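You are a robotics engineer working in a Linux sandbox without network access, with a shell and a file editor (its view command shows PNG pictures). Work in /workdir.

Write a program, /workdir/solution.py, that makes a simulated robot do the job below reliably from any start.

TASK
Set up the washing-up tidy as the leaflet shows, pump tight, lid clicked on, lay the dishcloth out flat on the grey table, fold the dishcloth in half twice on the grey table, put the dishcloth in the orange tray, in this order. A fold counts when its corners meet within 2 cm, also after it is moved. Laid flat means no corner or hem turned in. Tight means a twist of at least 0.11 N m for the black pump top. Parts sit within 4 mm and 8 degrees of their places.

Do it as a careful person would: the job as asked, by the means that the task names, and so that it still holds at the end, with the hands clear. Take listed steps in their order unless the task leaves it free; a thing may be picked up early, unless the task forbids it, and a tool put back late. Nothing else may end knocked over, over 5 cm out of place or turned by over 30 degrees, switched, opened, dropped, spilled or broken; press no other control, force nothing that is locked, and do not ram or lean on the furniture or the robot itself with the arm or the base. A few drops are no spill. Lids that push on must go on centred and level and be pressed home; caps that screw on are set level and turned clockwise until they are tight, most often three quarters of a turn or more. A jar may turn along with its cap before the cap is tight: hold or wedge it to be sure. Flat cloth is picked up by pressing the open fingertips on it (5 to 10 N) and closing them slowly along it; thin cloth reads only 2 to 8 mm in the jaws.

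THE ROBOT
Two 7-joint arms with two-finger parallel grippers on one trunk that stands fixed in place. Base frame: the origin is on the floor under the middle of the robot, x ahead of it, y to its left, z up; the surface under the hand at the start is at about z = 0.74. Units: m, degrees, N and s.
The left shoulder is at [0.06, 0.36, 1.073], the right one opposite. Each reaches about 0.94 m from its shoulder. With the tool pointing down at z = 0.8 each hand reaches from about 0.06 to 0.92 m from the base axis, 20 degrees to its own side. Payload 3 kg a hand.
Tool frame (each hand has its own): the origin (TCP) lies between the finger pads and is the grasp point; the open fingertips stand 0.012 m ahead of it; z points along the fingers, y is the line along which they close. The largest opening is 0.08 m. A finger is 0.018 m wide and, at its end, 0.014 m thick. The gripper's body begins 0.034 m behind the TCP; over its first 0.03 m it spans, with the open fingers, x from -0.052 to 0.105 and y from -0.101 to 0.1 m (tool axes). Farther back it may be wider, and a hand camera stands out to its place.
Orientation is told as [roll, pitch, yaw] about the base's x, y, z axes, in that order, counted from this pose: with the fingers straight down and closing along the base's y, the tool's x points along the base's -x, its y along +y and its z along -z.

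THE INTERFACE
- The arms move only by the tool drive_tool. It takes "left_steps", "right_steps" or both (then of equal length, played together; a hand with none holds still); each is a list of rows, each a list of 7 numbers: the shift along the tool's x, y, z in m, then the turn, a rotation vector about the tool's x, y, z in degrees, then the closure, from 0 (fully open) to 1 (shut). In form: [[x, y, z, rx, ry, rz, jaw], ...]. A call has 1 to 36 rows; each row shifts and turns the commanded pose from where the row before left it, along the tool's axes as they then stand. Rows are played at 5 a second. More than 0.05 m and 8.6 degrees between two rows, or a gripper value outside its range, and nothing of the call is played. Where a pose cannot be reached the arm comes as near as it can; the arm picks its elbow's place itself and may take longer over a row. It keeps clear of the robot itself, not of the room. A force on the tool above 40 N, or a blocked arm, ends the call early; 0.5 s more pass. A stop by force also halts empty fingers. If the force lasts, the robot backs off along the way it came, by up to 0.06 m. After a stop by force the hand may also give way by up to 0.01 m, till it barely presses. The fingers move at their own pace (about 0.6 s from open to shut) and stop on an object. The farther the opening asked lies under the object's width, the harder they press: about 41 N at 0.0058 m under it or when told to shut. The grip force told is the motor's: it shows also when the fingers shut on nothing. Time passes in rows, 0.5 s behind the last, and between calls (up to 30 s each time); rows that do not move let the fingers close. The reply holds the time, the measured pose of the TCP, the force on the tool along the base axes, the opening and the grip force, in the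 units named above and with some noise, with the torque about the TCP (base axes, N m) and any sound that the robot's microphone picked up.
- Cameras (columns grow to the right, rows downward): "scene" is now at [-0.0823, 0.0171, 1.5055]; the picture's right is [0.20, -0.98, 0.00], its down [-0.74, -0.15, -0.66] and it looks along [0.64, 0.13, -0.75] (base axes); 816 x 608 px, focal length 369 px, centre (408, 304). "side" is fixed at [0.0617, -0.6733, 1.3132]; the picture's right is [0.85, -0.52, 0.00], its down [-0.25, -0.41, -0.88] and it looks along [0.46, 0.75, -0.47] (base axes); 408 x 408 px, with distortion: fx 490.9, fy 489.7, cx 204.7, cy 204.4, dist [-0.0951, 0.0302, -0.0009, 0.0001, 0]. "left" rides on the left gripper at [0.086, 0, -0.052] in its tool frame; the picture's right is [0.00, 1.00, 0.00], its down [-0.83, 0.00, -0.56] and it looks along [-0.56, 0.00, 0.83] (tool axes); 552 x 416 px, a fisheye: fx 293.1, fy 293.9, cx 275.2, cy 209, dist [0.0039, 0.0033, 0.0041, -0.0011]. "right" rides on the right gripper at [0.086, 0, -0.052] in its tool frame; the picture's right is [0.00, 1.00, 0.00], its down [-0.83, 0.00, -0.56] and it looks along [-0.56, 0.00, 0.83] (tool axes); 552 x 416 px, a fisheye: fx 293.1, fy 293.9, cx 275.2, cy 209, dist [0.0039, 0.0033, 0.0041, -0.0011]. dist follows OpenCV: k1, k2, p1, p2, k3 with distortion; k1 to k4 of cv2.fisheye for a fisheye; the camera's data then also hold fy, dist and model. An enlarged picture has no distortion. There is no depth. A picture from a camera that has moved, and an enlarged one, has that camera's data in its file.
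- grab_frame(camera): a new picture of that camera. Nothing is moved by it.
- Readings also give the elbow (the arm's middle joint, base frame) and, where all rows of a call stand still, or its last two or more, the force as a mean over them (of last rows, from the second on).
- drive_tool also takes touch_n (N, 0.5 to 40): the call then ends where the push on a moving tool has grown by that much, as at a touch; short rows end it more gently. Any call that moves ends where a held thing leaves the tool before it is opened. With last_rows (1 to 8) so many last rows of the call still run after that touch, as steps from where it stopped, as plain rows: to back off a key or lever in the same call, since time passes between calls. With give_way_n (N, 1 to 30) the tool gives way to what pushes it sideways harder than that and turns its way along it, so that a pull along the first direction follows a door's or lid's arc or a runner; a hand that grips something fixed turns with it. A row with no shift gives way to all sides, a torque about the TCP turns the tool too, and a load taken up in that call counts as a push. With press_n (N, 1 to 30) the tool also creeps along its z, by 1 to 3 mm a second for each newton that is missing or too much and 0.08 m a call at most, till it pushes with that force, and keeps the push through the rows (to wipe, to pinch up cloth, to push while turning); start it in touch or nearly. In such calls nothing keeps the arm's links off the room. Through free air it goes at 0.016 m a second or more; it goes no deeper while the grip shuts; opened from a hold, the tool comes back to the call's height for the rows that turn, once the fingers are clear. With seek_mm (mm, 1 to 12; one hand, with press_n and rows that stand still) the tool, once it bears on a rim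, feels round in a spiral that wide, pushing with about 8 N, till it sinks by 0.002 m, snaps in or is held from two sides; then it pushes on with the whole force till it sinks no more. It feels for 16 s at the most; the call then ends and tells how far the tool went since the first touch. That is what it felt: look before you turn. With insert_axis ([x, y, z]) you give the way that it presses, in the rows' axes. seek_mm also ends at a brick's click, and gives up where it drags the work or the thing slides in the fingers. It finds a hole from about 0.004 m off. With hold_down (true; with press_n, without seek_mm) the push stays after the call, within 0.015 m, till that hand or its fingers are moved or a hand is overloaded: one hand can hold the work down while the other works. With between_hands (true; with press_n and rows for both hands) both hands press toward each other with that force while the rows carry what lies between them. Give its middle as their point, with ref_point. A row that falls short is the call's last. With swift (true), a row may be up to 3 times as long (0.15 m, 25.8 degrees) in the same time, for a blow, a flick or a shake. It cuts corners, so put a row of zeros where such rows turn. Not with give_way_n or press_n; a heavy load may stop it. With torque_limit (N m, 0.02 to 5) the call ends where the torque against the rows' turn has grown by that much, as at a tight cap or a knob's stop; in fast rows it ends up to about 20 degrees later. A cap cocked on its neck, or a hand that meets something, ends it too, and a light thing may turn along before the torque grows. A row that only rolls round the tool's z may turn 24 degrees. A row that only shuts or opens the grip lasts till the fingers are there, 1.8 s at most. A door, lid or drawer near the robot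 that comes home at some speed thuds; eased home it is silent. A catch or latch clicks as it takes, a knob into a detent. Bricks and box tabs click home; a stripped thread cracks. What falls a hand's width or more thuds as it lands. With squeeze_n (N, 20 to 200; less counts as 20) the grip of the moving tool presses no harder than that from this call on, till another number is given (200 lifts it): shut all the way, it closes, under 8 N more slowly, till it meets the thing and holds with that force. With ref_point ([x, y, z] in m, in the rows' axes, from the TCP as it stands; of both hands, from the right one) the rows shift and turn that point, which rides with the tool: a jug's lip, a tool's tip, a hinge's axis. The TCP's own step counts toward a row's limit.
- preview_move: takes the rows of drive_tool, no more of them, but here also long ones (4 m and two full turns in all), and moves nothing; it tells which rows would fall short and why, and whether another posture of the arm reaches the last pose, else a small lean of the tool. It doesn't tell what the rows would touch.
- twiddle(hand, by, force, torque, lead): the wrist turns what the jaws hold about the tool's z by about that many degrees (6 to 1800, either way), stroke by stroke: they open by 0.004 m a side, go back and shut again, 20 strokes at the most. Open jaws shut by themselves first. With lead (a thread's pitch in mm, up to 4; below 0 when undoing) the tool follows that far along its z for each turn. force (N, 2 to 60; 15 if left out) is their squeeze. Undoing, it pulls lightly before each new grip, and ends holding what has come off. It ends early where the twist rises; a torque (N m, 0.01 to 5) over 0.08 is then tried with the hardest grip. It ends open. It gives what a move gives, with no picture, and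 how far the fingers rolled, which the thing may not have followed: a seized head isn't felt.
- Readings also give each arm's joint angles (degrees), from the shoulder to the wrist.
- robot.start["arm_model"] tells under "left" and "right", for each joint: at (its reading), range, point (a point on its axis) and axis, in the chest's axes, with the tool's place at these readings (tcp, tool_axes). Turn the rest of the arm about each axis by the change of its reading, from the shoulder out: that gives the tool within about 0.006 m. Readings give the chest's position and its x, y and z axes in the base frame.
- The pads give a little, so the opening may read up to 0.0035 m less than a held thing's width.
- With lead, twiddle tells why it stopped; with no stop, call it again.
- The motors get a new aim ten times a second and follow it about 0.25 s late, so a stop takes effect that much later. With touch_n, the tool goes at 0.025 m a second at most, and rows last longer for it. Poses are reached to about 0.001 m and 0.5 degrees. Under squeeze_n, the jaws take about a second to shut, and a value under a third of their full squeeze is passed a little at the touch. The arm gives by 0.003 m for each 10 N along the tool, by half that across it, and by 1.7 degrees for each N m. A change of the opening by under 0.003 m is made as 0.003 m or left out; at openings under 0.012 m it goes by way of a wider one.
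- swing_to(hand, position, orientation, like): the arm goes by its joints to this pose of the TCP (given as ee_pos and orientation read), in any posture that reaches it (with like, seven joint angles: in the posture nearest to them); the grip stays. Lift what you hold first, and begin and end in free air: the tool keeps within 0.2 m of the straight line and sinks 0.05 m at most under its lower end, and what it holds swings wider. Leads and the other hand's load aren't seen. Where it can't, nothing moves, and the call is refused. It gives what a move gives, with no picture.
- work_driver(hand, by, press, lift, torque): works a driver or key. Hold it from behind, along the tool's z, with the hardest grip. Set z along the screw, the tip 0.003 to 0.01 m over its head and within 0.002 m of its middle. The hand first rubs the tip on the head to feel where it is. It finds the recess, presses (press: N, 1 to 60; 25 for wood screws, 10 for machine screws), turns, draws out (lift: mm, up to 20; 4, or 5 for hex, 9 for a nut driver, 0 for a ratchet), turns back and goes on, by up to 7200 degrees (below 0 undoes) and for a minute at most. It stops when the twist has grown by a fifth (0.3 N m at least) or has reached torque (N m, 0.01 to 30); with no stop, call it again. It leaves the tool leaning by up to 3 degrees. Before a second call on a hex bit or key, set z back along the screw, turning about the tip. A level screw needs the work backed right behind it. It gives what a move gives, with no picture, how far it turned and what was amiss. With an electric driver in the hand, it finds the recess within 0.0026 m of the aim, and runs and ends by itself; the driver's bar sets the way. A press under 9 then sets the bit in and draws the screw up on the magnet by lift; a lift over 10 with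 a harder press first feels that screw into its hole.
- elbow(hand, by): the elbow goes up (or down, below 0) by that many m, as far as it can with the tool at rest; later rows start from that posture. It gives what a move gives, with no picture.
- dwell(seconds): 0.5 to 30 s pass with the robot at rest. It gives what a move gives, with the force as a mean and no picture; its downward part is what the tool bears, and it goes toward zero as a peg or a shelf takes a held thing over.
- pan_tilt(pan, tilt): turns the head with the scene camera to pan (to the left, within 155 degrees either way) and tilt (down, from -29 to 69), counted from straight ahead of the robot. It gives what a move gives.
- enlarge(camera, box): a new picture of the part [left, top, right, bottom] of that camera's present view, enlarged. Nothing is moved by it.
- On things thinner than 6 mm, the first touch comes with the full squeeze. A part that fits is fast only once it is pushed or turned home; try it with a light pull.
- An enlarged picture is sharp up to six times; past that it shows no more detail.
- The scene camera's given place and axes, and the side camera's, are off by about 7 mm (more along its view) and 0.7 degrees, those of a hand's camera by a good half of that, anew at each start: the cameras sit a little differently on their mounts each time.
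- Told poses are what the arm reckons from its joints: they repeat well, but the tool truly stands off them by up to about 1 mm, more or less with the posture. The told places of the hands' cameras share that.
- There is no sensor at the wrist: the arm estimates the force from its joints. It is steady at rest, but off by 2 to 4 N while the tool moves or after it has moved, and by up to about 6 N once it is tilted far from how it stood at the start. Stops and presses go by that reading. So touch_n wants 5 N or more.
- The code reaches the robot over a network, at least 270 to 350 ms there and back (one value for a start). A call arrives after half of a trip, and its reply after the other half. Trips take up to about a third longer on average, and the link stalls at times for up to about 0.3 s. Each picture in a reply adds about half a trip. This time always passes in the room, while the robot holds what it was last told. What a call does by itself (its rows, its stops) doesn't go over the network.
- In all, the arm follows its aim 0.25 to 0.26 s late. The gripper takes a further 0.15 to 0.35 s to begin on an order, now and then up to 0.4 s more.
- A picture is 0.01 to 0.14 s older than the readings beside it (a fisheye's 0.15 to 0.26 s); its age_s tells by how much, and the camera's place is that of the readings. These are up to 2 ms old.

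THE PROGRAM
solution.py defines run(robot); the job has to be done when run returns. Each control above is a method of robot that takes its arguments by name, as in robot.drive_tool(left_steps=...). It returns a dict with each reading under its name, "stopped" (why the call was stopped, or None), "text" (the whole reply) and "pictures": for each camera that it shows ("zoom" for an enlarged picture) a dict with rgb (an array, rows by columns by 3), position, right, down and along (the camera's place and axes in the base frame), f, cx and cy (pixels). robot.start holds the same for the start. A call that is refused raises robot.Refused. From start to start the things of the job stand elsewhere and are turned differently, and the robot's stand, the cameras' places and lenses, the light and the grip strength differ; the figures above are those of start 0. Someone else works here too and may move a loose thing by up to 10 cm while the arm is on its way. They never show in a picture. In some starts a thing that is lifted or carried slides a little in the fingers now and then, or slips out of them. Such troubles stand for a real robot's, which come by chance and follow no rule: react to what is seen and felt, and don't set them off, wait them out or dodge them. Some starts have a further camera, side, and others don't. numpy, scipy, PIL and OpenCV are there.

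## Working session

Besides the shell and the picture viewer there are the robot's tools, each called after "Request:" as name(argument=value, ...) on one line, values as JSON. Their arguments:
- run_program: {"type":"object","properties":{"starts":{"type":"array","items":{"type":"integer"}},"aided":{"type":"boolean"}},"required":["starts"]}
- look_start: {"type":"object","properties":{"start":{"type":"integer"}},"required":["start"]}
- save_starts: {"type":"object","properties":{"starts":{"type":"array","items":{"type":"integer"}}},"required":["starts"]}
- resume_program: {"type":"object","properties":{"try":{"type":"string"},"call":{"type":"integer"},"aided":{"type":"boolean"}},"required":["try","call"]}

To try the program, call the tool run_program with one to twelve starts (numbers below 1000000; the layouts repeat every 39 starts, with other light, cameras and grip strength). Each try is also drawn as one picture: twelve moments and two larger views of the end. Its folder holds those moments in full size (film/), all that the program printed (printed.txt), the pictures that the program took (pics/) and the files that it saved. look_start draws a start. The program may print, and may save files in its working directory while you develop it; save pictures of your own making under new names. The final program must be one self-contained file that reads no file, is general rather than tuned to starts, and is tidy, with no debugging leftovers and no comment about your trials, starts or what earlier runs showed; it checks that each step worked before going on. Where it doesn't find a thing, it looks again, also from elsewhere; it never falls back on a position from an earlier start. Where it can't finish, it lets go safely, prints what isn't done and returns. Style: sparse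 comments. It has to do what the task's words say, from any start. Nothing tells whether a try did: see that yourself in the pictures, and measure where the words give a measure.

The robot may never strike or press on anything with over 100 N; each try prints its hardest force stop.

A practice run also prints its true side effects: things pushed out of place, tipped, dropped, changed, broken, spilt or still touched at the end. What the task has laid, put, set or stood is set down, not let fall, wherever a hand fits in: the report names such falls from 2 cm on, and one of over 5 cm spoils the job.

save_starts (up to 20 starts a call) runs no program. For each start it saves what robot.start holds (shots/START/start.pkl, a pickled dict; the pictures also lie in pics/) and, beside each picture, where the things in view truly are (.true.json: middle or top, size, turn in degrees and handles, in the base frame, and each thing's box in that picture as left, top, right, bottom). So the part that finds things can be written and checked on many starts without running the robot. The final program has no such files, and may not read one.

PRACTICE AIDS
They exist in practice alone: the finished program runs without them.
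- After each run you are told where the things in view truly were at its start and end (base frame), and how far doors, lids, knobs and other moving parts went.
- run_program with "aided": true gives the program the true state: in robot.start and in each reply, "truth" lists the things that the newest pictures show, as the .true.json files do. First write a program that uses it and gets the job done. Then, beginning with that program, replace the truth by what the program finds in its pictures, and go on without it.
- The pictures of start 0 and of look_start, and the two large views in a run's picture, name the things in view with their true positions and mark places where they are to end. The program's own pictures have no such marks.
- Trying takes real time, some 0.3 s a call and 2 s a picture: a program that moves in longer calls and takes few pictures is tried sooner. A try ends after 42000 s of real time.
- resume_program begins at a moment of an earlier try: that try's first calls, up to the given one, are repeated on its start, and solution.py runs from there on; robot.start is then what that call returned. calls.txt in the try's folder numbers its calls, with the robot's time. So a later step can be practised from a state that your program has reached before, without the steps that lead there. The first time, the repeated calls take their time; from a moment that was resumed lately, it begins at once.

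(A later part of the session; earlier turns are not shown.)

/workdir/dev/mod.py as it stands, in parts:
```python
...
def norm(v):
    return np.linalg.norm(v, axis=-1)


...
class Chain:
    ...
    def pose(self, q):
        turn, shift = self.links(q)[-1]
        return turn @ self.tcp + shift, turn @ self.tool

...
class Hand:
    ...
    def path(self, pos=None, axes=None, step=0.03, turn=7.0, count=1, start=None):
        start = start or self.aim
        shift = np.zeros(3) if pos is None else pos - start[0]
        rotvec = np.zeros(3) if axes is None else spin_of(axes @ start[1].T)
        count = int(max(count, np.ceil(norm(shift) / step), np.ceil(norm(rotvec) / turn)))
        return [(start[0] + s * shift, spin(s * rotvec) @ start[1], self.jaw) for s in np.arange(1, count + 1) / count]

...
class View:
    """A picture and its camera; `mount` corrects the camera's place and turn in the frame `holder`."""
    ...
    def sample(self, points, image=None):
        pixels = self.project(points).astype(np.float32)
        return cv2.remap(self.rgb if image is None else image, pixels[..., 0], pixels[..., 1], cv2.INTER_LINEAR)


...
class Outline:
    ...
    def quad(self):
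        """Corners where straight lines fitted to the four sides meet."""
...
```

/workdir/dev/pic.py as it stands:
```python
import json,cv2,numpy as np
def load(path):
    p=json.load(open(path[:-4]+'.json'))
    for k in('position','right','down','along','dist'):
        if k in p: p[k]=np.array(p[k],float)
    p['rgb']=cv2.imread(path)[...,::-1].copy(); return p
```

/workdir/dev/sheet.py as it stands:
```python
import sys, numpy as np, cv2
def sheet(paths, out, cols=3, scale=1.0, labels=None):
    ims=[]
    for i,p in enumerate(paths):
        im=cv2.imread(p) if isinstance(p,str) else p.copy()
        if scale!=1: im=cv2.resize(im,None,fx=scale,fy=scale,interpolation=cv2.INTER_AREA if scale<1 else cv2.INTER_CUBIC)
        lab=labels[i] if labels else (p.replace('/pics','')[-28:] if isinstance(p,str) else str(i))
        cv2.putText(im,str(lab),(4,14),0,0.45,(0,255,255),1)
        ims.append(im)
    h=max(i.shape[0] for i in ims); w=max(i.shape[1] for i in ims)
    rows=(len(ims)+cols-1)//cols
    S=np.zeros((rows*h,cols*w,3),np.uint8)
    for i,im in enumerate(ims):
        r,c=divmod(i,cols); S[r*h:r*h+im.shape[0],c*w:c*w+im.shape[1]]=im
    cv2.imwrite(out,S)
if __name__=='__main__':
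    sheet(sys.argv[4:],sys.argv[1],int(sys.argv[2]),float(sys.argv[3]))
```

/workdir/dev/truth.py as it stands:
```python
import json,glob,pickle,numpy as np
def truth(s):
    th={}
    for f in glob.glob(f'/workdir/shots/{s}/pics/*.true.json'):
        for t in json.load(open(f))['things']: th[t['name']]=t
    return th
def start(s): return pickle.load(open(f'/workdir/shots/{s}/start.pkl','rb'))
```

View /workdir/dev/v/a.png

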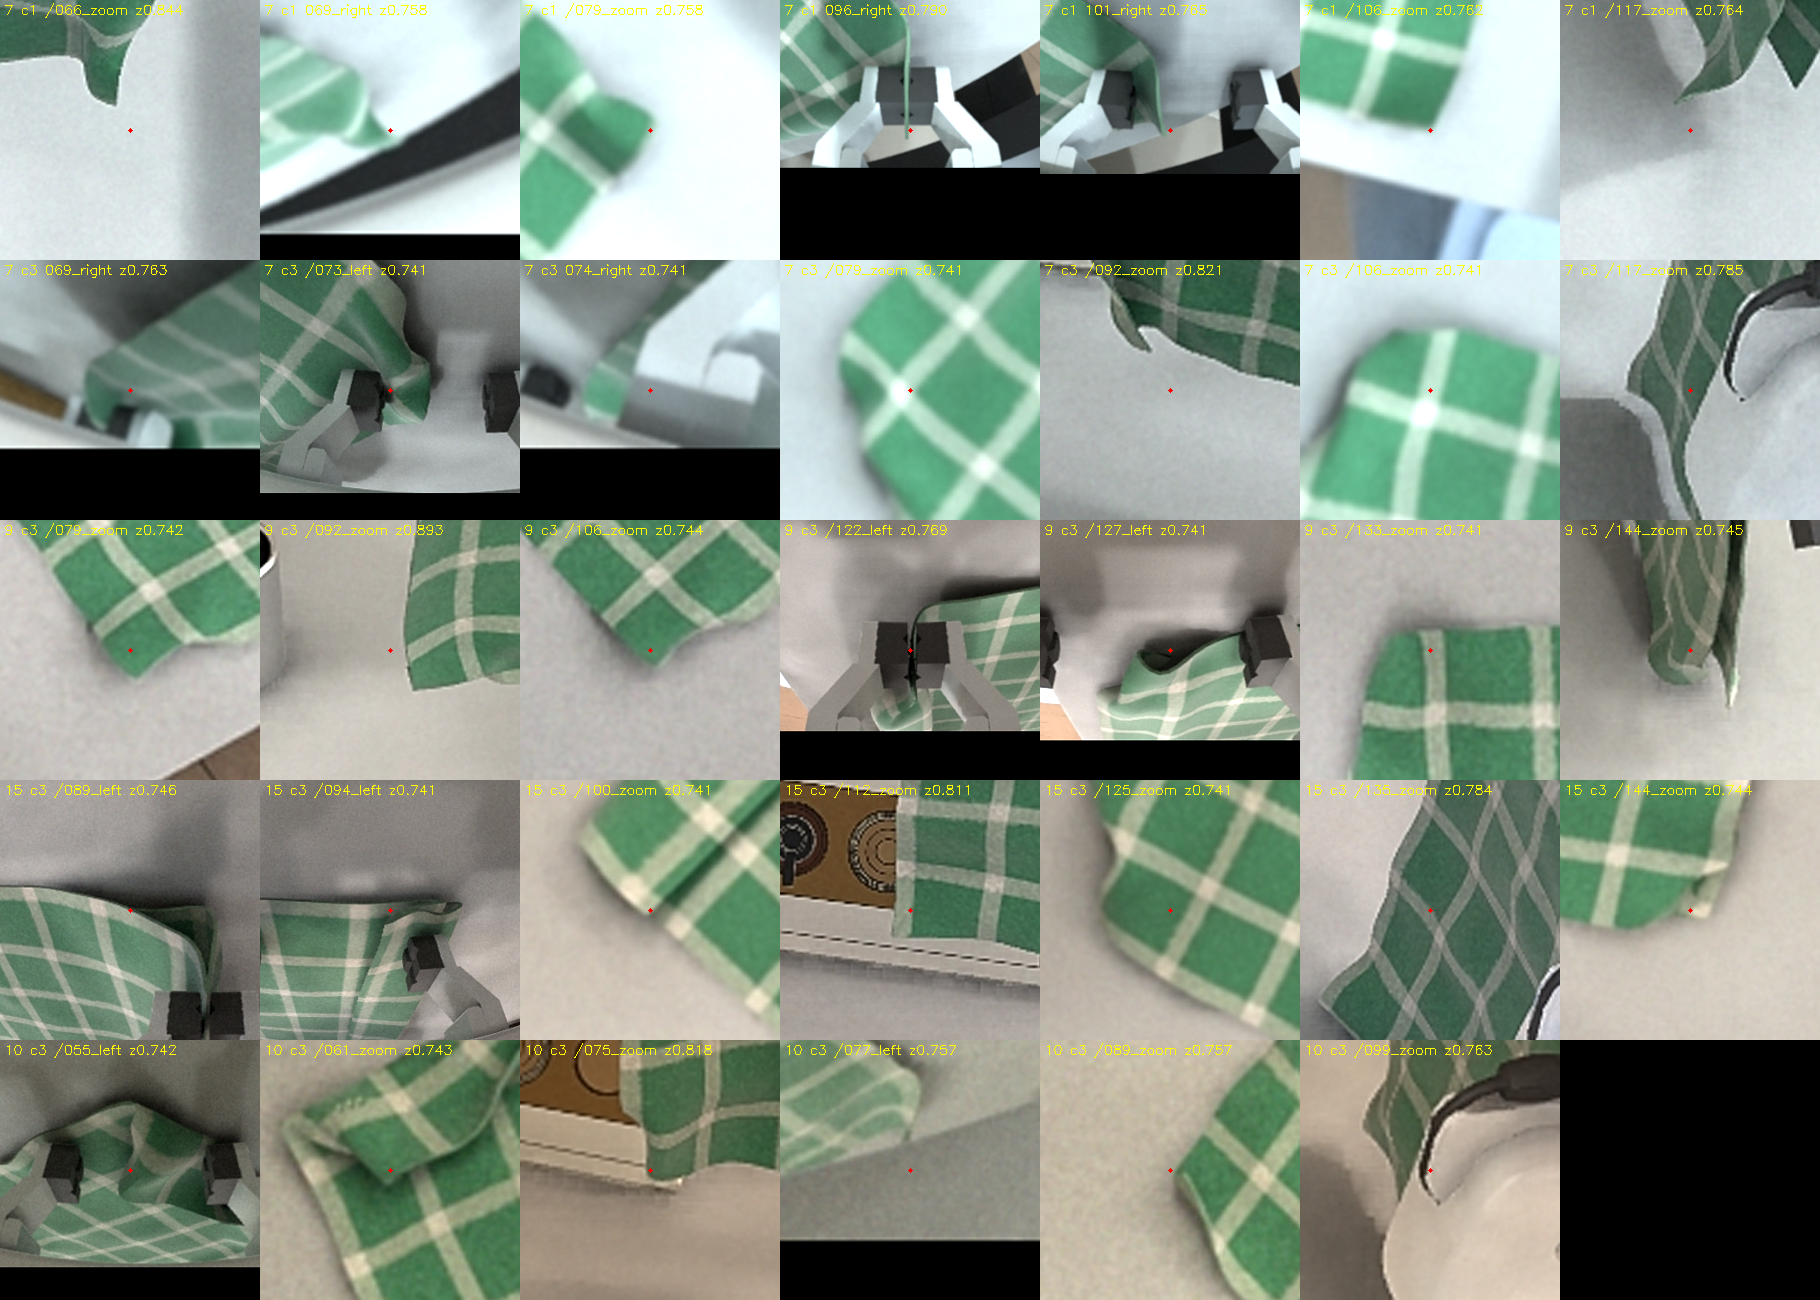

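```bash
cd /workdir; for s in 11 9 0 10 12 15 16 19 14 7 4 17; do echo "== $s: $(grep -h 'RESULT pass\|HELD\|CHOSEN\|^CLOTH pass' runs/014_start$s/log.txt | sed -e "s/[(),']//g; s/{.*//" | cut -c1-140 | head -7 | tr '\n' '|' | sed 's/  */ /g; s/0\.\([0-9]\)/.\1/g')"; done; python3 - <<'E'
import sys; sys.path.insert(0,'dev')
from truth import *
for s in range(20):
    T=truth(s); t=T['grey table']['top']; print(s,'front %.3f y %.2f'%(t[0]-.3525,t[1]),'tray',T['orange tray']['centre'][:2],T['orange tray']['yaw'],'block',T['pump block']['centre'][:2],'base',T['tidy base']['centre'][:2],'cloth',T['dishcloth']['centre'][:2])
E
```

```text
== 11: CLOTH pass0 [[.535 .049 .741] [.5 .018 .761] [.539 -.05 .741] [.661 .136 .741]] .29 .811 | HELD [.0023 .0]|CLOTH pass1 [[.532 .049 .741] [.509 .026 .761] [.558 -.067 .741] [.663 .146 .742]] .31 .789 | HELD [.0026 .0023]|CLOTH pass2 [[.358 .083 .741] [.353 -.188 .741] [.67 -.197 .741] [.694 .07 .741]] .98 .752 | HELD [.0 .0016]| HELD [.0025 .0023]|
== 9: CLOTH pass0 [[.653 -.008 .741] [.63 -.069 .749] [.662 -.104 .741] [.769 .093 .751]] .28 .784 | HELD [.0032 .0032]|CLOTH pass1 [[.427 .067 .741] [.428 -.205 .741] [.706 -.203 .743] [.761 .058 .741]] .92 .76 | HELD [.0 .0028]|CLOTH pass2 [[.423 .069 .741] [.426 -.203 .741] [.705 -.21 .741] [.756 .051 .741]] .92 .762 | HELD [.0024 .0]|CLOTH pass3 [[.435 .077 .741] [.426 -.194 .741] [.697 -.212 .741] [.767 .042 .741]] .91 .764 |
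== 0: CLOTH pass0 [[.624 .073 .741] [.607 .003 .748] [.685 -.021 .741] [.691 .191 .741]] .28 .805 | HELD [.0023 .0]|CLOTH pass1 [[.622 .074 .741] [.603 .005 .747] [.691 -.029 .741] [.691 .195 .744]] .3 .798 | HELD [.0023 .0]|CLOTH pass2 [[.622 .074 .741] [.602 .005 .747] [.69 -.03 .741] [.691 .202 .744]] .31 .797 | HELD [.0078 .0]|CLOTH pass3 [[.622 .074 .741] [.602 .005 .747] [.692 -.034 .741] [.689 .201 .743]] .3 .798 |
== 10: CLOTH pass0 [[.524 .119 .741] [.516 .036 .773] [.576 .04 .741] [.58 .194 .751]] .3 .805 | HELD [.002 .0023]|CLOTH pass1 [[.399 -.092 .741] [.336 -.16 .754] [.508 -.209 .741] [.585 -.055 .758]] .39 .797 | HELD [.0035 .0027]|CLOTH pass2 [[.577 .153 .741] [.319 .151 .757] [.329 -.165 .741] [.569 -.182 .741]] .94 .762 | HELD [.0004 .0027]| HELD [.0 .0023]|
== 12: CLOTH pass0 [[.711 .038 .741] [.708 -.05 .765] [.737 -.059 .76] [.767 .116 .745]] .2 .819 | HELD [.0034 .0]|CLOTH pass1 [[.704 .038 .741] [.689 -.034 .756] [.75 -.064 .741] [.774 .121 .741]] .21 .799 | HELD [.003 .0]|CLOTH pass2 [[.705 .031 .741] [.688 -.034 .754] [.755 -.07 .741] [.79 .121 .741]] .23 .793 | HELD [.0027 .0]|CLOTH pass3 [[.704 .034 .741] [.682 -.036 .753] [.757 -.072 .741] [.793 .125 .741]] .24 .786 |
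== 15: CLOTH pass0 [[.544 .007 .741] [.516 -.059 .757] [.682 -.138 .741] [.69 .099 .741]] .38 .796 | HELD [.0027 .0027]|CLOTH pass1 [[.356 .083 .741] [.342 -.19 .741] [.648 -.205 .741] [.686 .064 .742]] .97 .753 | HELD [.0 .0024]|CLOTH pass2 [[.353 .082 .741] [.341 -.19 .741] [.651 -.204 .741] [.677 .067 .743]] .97 .754 | HELD [.0015 .0024]| HELD [.0102 .0048]|
== 16: CLOTH pass0 [[.612 .088 .741] [.564 .029 .75] [.641 -.039 .741] [.744 .175 .741]] .32 .81 | HELD [.0024 .0063]|CLOTH pass1 [[.425 .12 .741] [.418 -.153 .741] [.753 -.152 .741] [.754 .114 .741]] .98 .749 | HELD [.0 .0021]|CLOTH pass2 [[.413 .126 .741] [.413 -.149 .741] [.741 -.148 .741] [.745 .114 .742]] .98 .75 | HELD [.0027 .0027]| HELD [.0066 .0036]|
== 19: CLOTH pass0 [[.656 .072 .741] [.625 -.004 .781] [.818 -.036 .741] [.743 .131 .759]] .35 .79 | HELD [.0 .0022]|CLOTH pass1 [[.656 .072 .741] [.628 -.012 .779] [.814 -.06 .742] [.743 .14 .751]] .38 .789 | HELD [.0043 .0022]|CLOTH pass2 [[.621 .153 .741] [.41 .127 .771] [.382 -.149 .79] [.615 -.184 .742]] .81 .79 | HELD [.0006 .0028]|CLOTH pass3 [[.622 .152 .741] [.411 .125 .77] [.424 -.173 .786] [.616 -.182 .741]] .81 .786 |
== 14: CLOTH pass0 [[.617 .012 .741] [.582 -.039 .753] [.653 -.107 .741] [.767 .088 .741]] .3 .808 | HELD [.0026 .0029]|CLOTH pass1 [[.422 .059 .741] [.424 -.215 .741] [.761 -.209 .741] [.754 .062 .742]] 1.0 .75 | HELD [.0021 .0022]| HELD [.0027 .0043]| HELD [.0032 .0038]|
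== 7: CLOTH pass0 [[.61 .084 .741] [.593 .035 .759] [.613 -.008 .741] [.717 .128 .741]] .26 .799 | HELD [.002 .0047]|CLOTH pass1 [[.423 -.076 .741] [.66 -.162 .76] [.708 -.144 .741] [.678 .099 .741]] .61 .778 | HELD [.0023 .0005]|CLOTH pass2 [[.423 -.074 .741] [.661 -.163 .76] [.709 -.143 .741] [.679 .097 .741]] .62 .777 | HELD [.0025 .0036]|CLOTH pass3 [[.398 -.008 .741] [.527 -.232 .761] [.717 -.153 .741] [.693 .089 .741]] .81 .764 |
== 4: CLOTH pass0 [[.738 .001 .741] [.85 -.044 .762] [.897 .026 .741] [.689 .158 .741]] .36 .801 |
== 17: CLOTH pass0 [[.546 .046 .741] [.51 -.003 .765] [.583 -.063 .742] [.655 .14 .744]] .3 .799 | HELD [.0028 .0003]|CLOTH pass1 [[.541 .048 .741] [.526 -.016 .778] [.581 -.066 .741] [.66 .141 .743]] .32 .795 | HELD [.0028 .0007]|CLOTH pass2 [[.54 .046 .741] [.525 -.017 .778] [.581 -.067 .741] [.664 .142 .742]] .32 .794 | HELD [.0024 .001]|CLOTH pass3 [[.379 .022 .745] [.404 -.018 .741] [.548 -.038 .741] [.687 .06 .742]] .35 .779 |
0 front 0.396 y 0.14 tray [0.556, -0.181] -96.0 block [0.589, 0.422] base [0.737, 0.398] cloth [0.654, 0.066]
1 front 0.296 y 0.09 tray [0.573, -0.156] -101.0 block [0.507, 0.358] base [0.639, 0.334] cloth [0.548, 0.036]
2 front 0.296 y 0.09 tray [0.625, -0.176] -104.0 block [0.536, 0.373] base [0.664, 0.339] cloth [0.565, 0.037]
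3 front 0.296 y 0.09 tray [0.506, -0.174] -80.0 block [0.511, 0.35] base [0.598, 0.44] cloth [0.54, 0.022]
4 front 0.396 y 0.19 tray [0.574, -0.051] -97.0 block [0.624, 0.462] base [0.759, 0.449] cloth [0.666, 0.116]
5 front 0.345 y 0.14 tray [0.642, -0.127] -72.0 block [0.551, 0.363] base [0.697, 0.333] cloth [0.655, 0.064]
6 front 0.345 y 0.09 tray [0.551, -0.172] -82.0 block [0.527, 0.359] base [0.712, 0.293] cloth [0.592, 0.032]
7 front 0.345 y 0.14 tray [0.586, -0.132] -70.0 block [0.507, 0.406] base [0.7, 0.364] cloth [0.634, 0.075]
8 front 0.245 y 0.14 tray [0.434, -0.174] -92.0 block [0.481, 0.427] base [0.582, 0.363] cloth [0.504, 0.096]
9 front 0.396 y 0.09 tray [0.659, -0.225] -87.0 block [0.61, 0.397] base [0.793, 0.359] cloth [0.678, -0.014]
10 front 0.296 y 0.14 tray [0.569, -0.138] -90.0 block [0.578, 0.339] base [0.68, 0.413] cloth [0.57, 0.122]
11 front 0.296 y 0.09 tray [0.512, -0.226] -94.0 block [0.523, 0.269] base [0.609, 0.369] cloth [0.558, 0.041]
12 front 0.446 y 0.09 tray [0.66, -0.208] -94.0 block [0.561, 0.242] base [0.853, 0.324] cloth [0.739, 0.025]
13 front 0.345 y 0.14 tray [0.597, -0.137] -113.0 block [0.607, 0.421] base [0.718, 0.392] cloth [0.567, 0.053]
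14 front 0.396 y 0.09 tray [0.542, -0.192] -81.0 block [0.633, 0.278] base [0.768, 0.286] cloth [0.649, -0.004]
15 front 0.296 y 0.09 tray [0.559, -0.179] -90.0 block [0.54, 0.365] base [0.658, 0.422] cloth [0.588, -0.006]
16 front 0.396 y 0.14 tray [0.7, -0.186] -95.0 block [0.599, 0.407] base [0.742, 0.347] cloth [0.64, 0.069]
17 front 0.296 y 0.09 tray [0.549, -0.167] -94.0 block [0.557, 0.357] base [0.679, 0.396] cloth [0.573, 0.032]
18 front 0.296 y 0.09 tray [0.586, -0.171] -80.0 block [0.532, 0.258] base [0.644, 0.295] cloth [0.565, 0.095]
19 front 0.396 y 0.14 tray [0.598, -0.128] -67.0 block [0.633, 0.401] base [0.75, 0.345] cloth [0.69, 0.056]
```

```bash
cd /workdir/runs; python3 - <<'E'
import cv2,sys,numpy as np
sys.path.insert(0,'/workdir/dev')
from sheet import sheet
ims=[];lab=[]
for s in (11,9,0,10,12,15,16,19,14,7,13):
    ims.append(np.clip(cv2.imread(f'015_start{s}/top01.png')[60:400,60:400]*1.4,0,255).astype(np.uint8)); lab.append(str(s))
for s in (4,17):
    ims.append(np.clip(cv2.imread(f'014_start{s}/top01.png')[60:400,60:400]*1.4,0,255).astype(np.uint8)); lab.append(str(s))
for s,t in ((14,3),(16,4)): ims.append(np.clip(cv2.imread(f'015_start{s}/top0{t}.png')[90:430,40:400]*1.4,0,255).astype(np.uint8)); lab.append(str(s))
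sheet(ims,'/workdir/dev/v/a.png',5,1.0,lab)
E
```

```text
(no output)
```

View /workdir/dev/v/a.png

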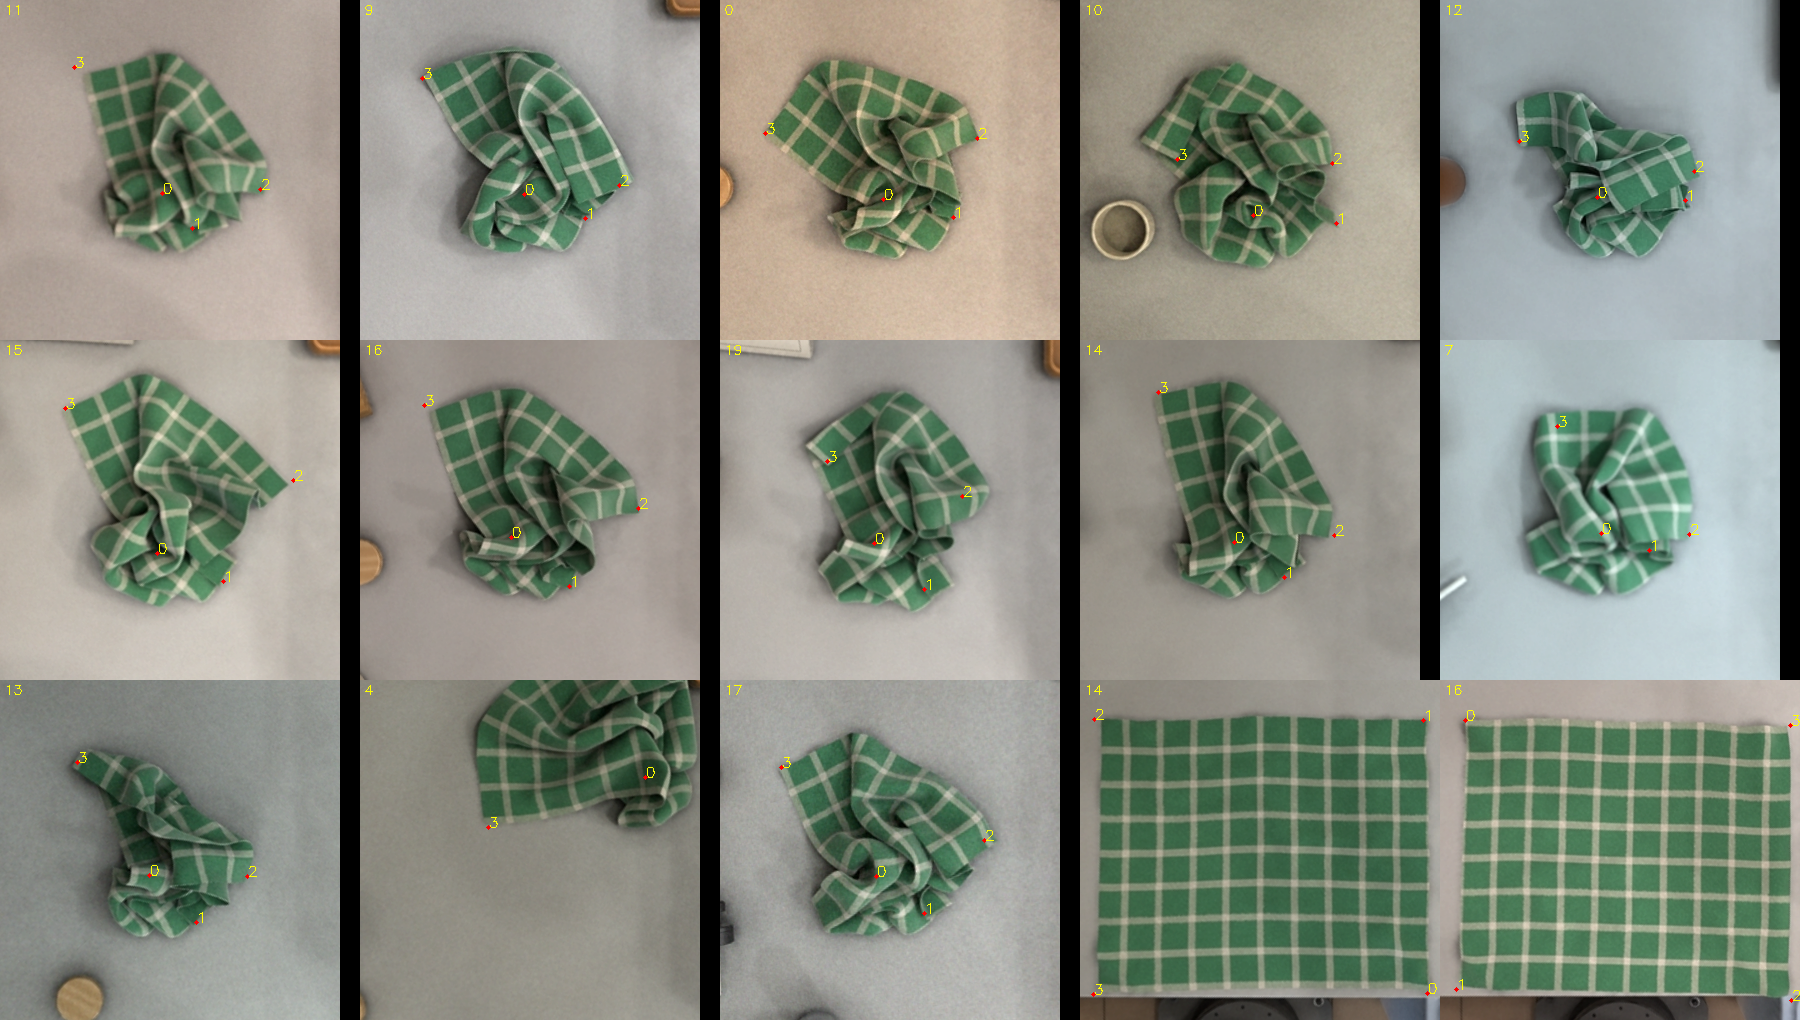

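```bash
cd /workdir; cat > dev/data.py <<'E'
"""Pictures of earlier tries with their truth and the hand's pose."""
import glob,pickle,sys,numpy as np
sys.path.insert(0,'/workdir/dev')
import pic
def recs(d):
    f=open(d+'/rec.pkl','rb');R=[]
    while 1:
        try:R.append(pickle.load(f))
        except EOFError: return R
def shots(d):
    """(path, control, arguments, truth by name, last readings)"""
    P=[p for p in sorted(glob.glob(d+'/pics/*.png')) if '/000_' not in p]; out=[]; last={}; T={}
    for c,a,r in recs(d):
        last.update({k:v for k,v in r.items() if k.startswith(('left','right'))})
        if c in('enlarge','grab_frame'):
            T={**T,**{t['name']:t for t in r.get('truth',[])}}
            out.append((P[len(out)],c,a,T,dict(last)))
    return out
E
python3 - <<'E'
import sys; sys.path.insert(0,'/workdir/dev')
from data import *; import mod, cv2
from mod import *
for d in ('014_start14','015_start14','015_start16','015_start11','014_start16'):
    for p,c,a,T,last in shots('runs/'+d):
        if c=='enlarge' and a['camera']=='right' and T['dishcloth']['lies_open']>=0.98:
            C=np.array(T['dishcloth']['own_corners']); v=View(pic.load(p)); O=Outline(v,C.mean(0)); Q=O.quad()
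            Q=Q[[norm(Q-c).argmin() for c in C]]
            u,w=np.meshgrid(np.arange(-10,341)/330,np.arange(-10,286)/275)
            X=Q[0]+u[...,None]*(Q[3]-Q[0])+w[...,None]*(Q[1]-Q[0])+(u*w)[...,None]*(Q[2]-Q[3]-Q[1]+Q[0]); X[...,2]=0.742
            im=v.sample(X); g=im[...,0]
            def peaks(pr):
                pr=ndimage.gaussian_filter1d(pr,1.0); i=[k for k in range(3,len(pr)-3) if pr[k]==pr[k-3:k+4].max() and pr[k]>np.median(pr)*1.15]
                return np.round([k-10+0.5*(pr[k-1]-pr[k+1])/(pr[k-1]-2*pr[k]+pr[k+1]) for k in i],1)
            print(d,p[-12:],'quad',norm(Q-np.roll(Q,1,0)).round(4),'true',norm(C-np.roll(C,1,0)).round(4),'off',((Q-C)[:,:2].mean(0)*1000).round(1))
            print('   long',peaks(np.median(g[100:200],0)),'short',peaks(np.median(g[:,120:220],1)))
            cv2.imwrite('dev/v/a.png',cv2.resize(np.clip(im[...,::-1]*1.4,0,255).astype(np.uint8),None,fx=3,fy=3,interpolation=cv2.INTER_CUBIC))
            print('   ',np.median(g[100:200],0)[:58].round().astype(int).tolist())
E
ls runs/00[234]*/pics/*.png | cut -d/ -f2,4 | tr '\n' ' '
```

```text
014_start14 046_zoom.png quad [0.333  0.2708 0.3264 0.2713] true [0.332  0.274  0.3371 0.2711] off [-1.9 -7.1]
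   long [ 31.5  66.  100.1 134.4 168.5 202.7 236.7 270.9 304.1] short [ 35.8  70.8 105.9 140.5 175.6 210.  244.1]
    [122, 122, 122, 121, 120, 119, 117, 114, 112, 105, 95, 77, 59, 49, 47, 47, 47, 47, 47, 47, 47, 47, 47, 47, 47, 47, 47, 47, 47, 46, 46, 46, 46, 47, 47, 47, 49, 60, 81, 94, 99, 100, 100, 100, 94, 76, 55, 48, 46, 46, 46, 46, 46, 46, 46, 46, 45, 46]
015_start14 073_zoom.png quad [0.3316 0.2678 0.3264 0.2703] true [0.334 0.273 0.329 0.275] off [ 5.  -3.7]
   long [ 31.4  65.6  99.8 133.9 168.1 202.2 235.6 269.2 303.5] short [ 36.4  71.2 106.  140.3 175.2 210.2 244.3]
    [123, 123, 122, 121, 119, 117, 114, 111, 111, 104, 92, 74, 56, 47, 45, 45, 45, 45, 45, 45, 45, 44, 44, 45, 44, 44, 44, 44, 44, 44, 44, 44, 44, 43, 44, 44, 45, 54, 76, 89, 94, 95, 95, 93, 88, 70, 50, 44, 43, 43, 43, 43, 43, 43, 42, 42, 42, 42]
015_start16 106_zoom.png quad [0.3242 0.2711 0.3309 0.2675] true [0.3251 0.2693 0.3352 0.275 ] off [1.7 0.2]
   long [ 31.2  64.8  99.  133.5 167.8 202.3 236.8 270.9 304.6 337.3] short [ 36.1  71.1 105.8 140.1 174.7 209.3 243.5 276.9]
    [131, 131, 130, 129, 128, 126, 123, 120, 117, 113, 106, 89, 68, 56, 54, 54, 53, 53, 53, 54, 54, 54, 54, 53, 53, 54, 54, 54, 54, 53, 53, 54, 54, 54, 54, 55, 58, 72, 95, 109, 113, 113, 113, 111, 97, 73, 58, 55, 54, 53, 53, 54, 54, 54, 53, 54, 54, 53]
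015_start11 102_zoom.png quad [0.3245 0.2687 0.3222 0.2648] true [0.3321 0.2723 0.3301 0.272 ] off [ 4.2 -6.1]
   long [ 29.9  64.1  97.7 131.8 166.3 200.7 234.8 269.  303.2] short [  0.7  36.5  71.5 106.6 140.9 176.  210.8 244.9]
    [147, 147, 146, 146, 145, 145, 144, 141, 137, 131, 118, 101, 82, 69, 63, 61, 61, 61, 61, 62, 62, 62, 62, 63, 64, 63, 63, 63, 63, 63, 62, 62, 62, 62, 65, 75, 93, 110, 120, 124, 124, 123, 119, 108, 90, 73, 64, 61, 61, 61, 62, 63, 63, 62, 62, 62, 62, 62]
014_start16 045_zoom.png quad [0.3271 0.2656 0.3259 0.2702] true [0.3291 0.2731 0.335  0.266 ] off [ 1.7 -3.4]
   long [ 31.5  66.1 100.4 135.  169.3 203.7 238.1 272.7 305.1] short [ 36.8  71.7 106.6 140.3 175.6 209.9 244.3]
    [133, 132, 132, 132, 132, 131, 129, 128, 126, 121, 112, 95, 71, 57, 55, 54, 54, 54, 55, 55, 54, 53, 53, 53, 54, 55, 54, 54, 54, 53, 53, 53, 53, 54, 54, 54, 56, 66, 89, 108, 113, 115, 114, 113, 109, 89, 65, 55, 54, 53, 54, 54, 53, 54, 53, 53, 54, 54]
014_start16 060_zoom.png quad [0.3282 0.2705 0.3219 0.2674] true [0.3322 0.275  0.328  0.262 ] off [-0.3 -2.2]
   long [ 32.3  66.4 100.2 134.  167.9 202.5 237.  271.5 304.6] short [ 35.9  70.7 105.6 139.7 174.9 209.5 244.1]
    [144, 144, 144, 144, 143, 142, 141, 140, 138, 133, 123, 105, 82, 65, 61, 60, 59, 59, 59, 59, 60, 59, 59, 59, 59, 58, 58, 59, 59, 59, 58, 58, 58, 58, 59, 59, 60, 64, 80, 106, 120, 124, 125, 125, 123, 113, 87, 67, 61, 61, 60, 60, 60, 59, 59, 60, 60, 60]
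002_start3/000_left.png 002_start3/000_right.png 002_start3/000_scene.png 002_start3/000_side.png 003_start3/000_left.png 003_start3/000_right.png 003_start3/000_scene.png 003_start3/000_side.png 003_start3/001_zoom.png 003_start3/002_zoom.png 003_start3/003_zoom.png 003_start3/007_left.png 003_start3/008_zoom.png 003_start3/009_zoom.png 003_start3/010_zoom.png 003_start3/011_zoom.png 003_start3/012_zoom.png 004_start0/000_left.png 004_start0/000_right.png 004_start0/000_scene.png 004_start0/000_side.png 004_start0/002_zoom.png 004_start0/005_right.png 004_start0/008_right.png 004_start0/011_right.png 004_start0/013_zoom.png 004_start0/014_side.png 004_start0/016_right.png 004_start0/017_left.png 004_start0/019_zoom.png 004_start0/021_side.png 
```

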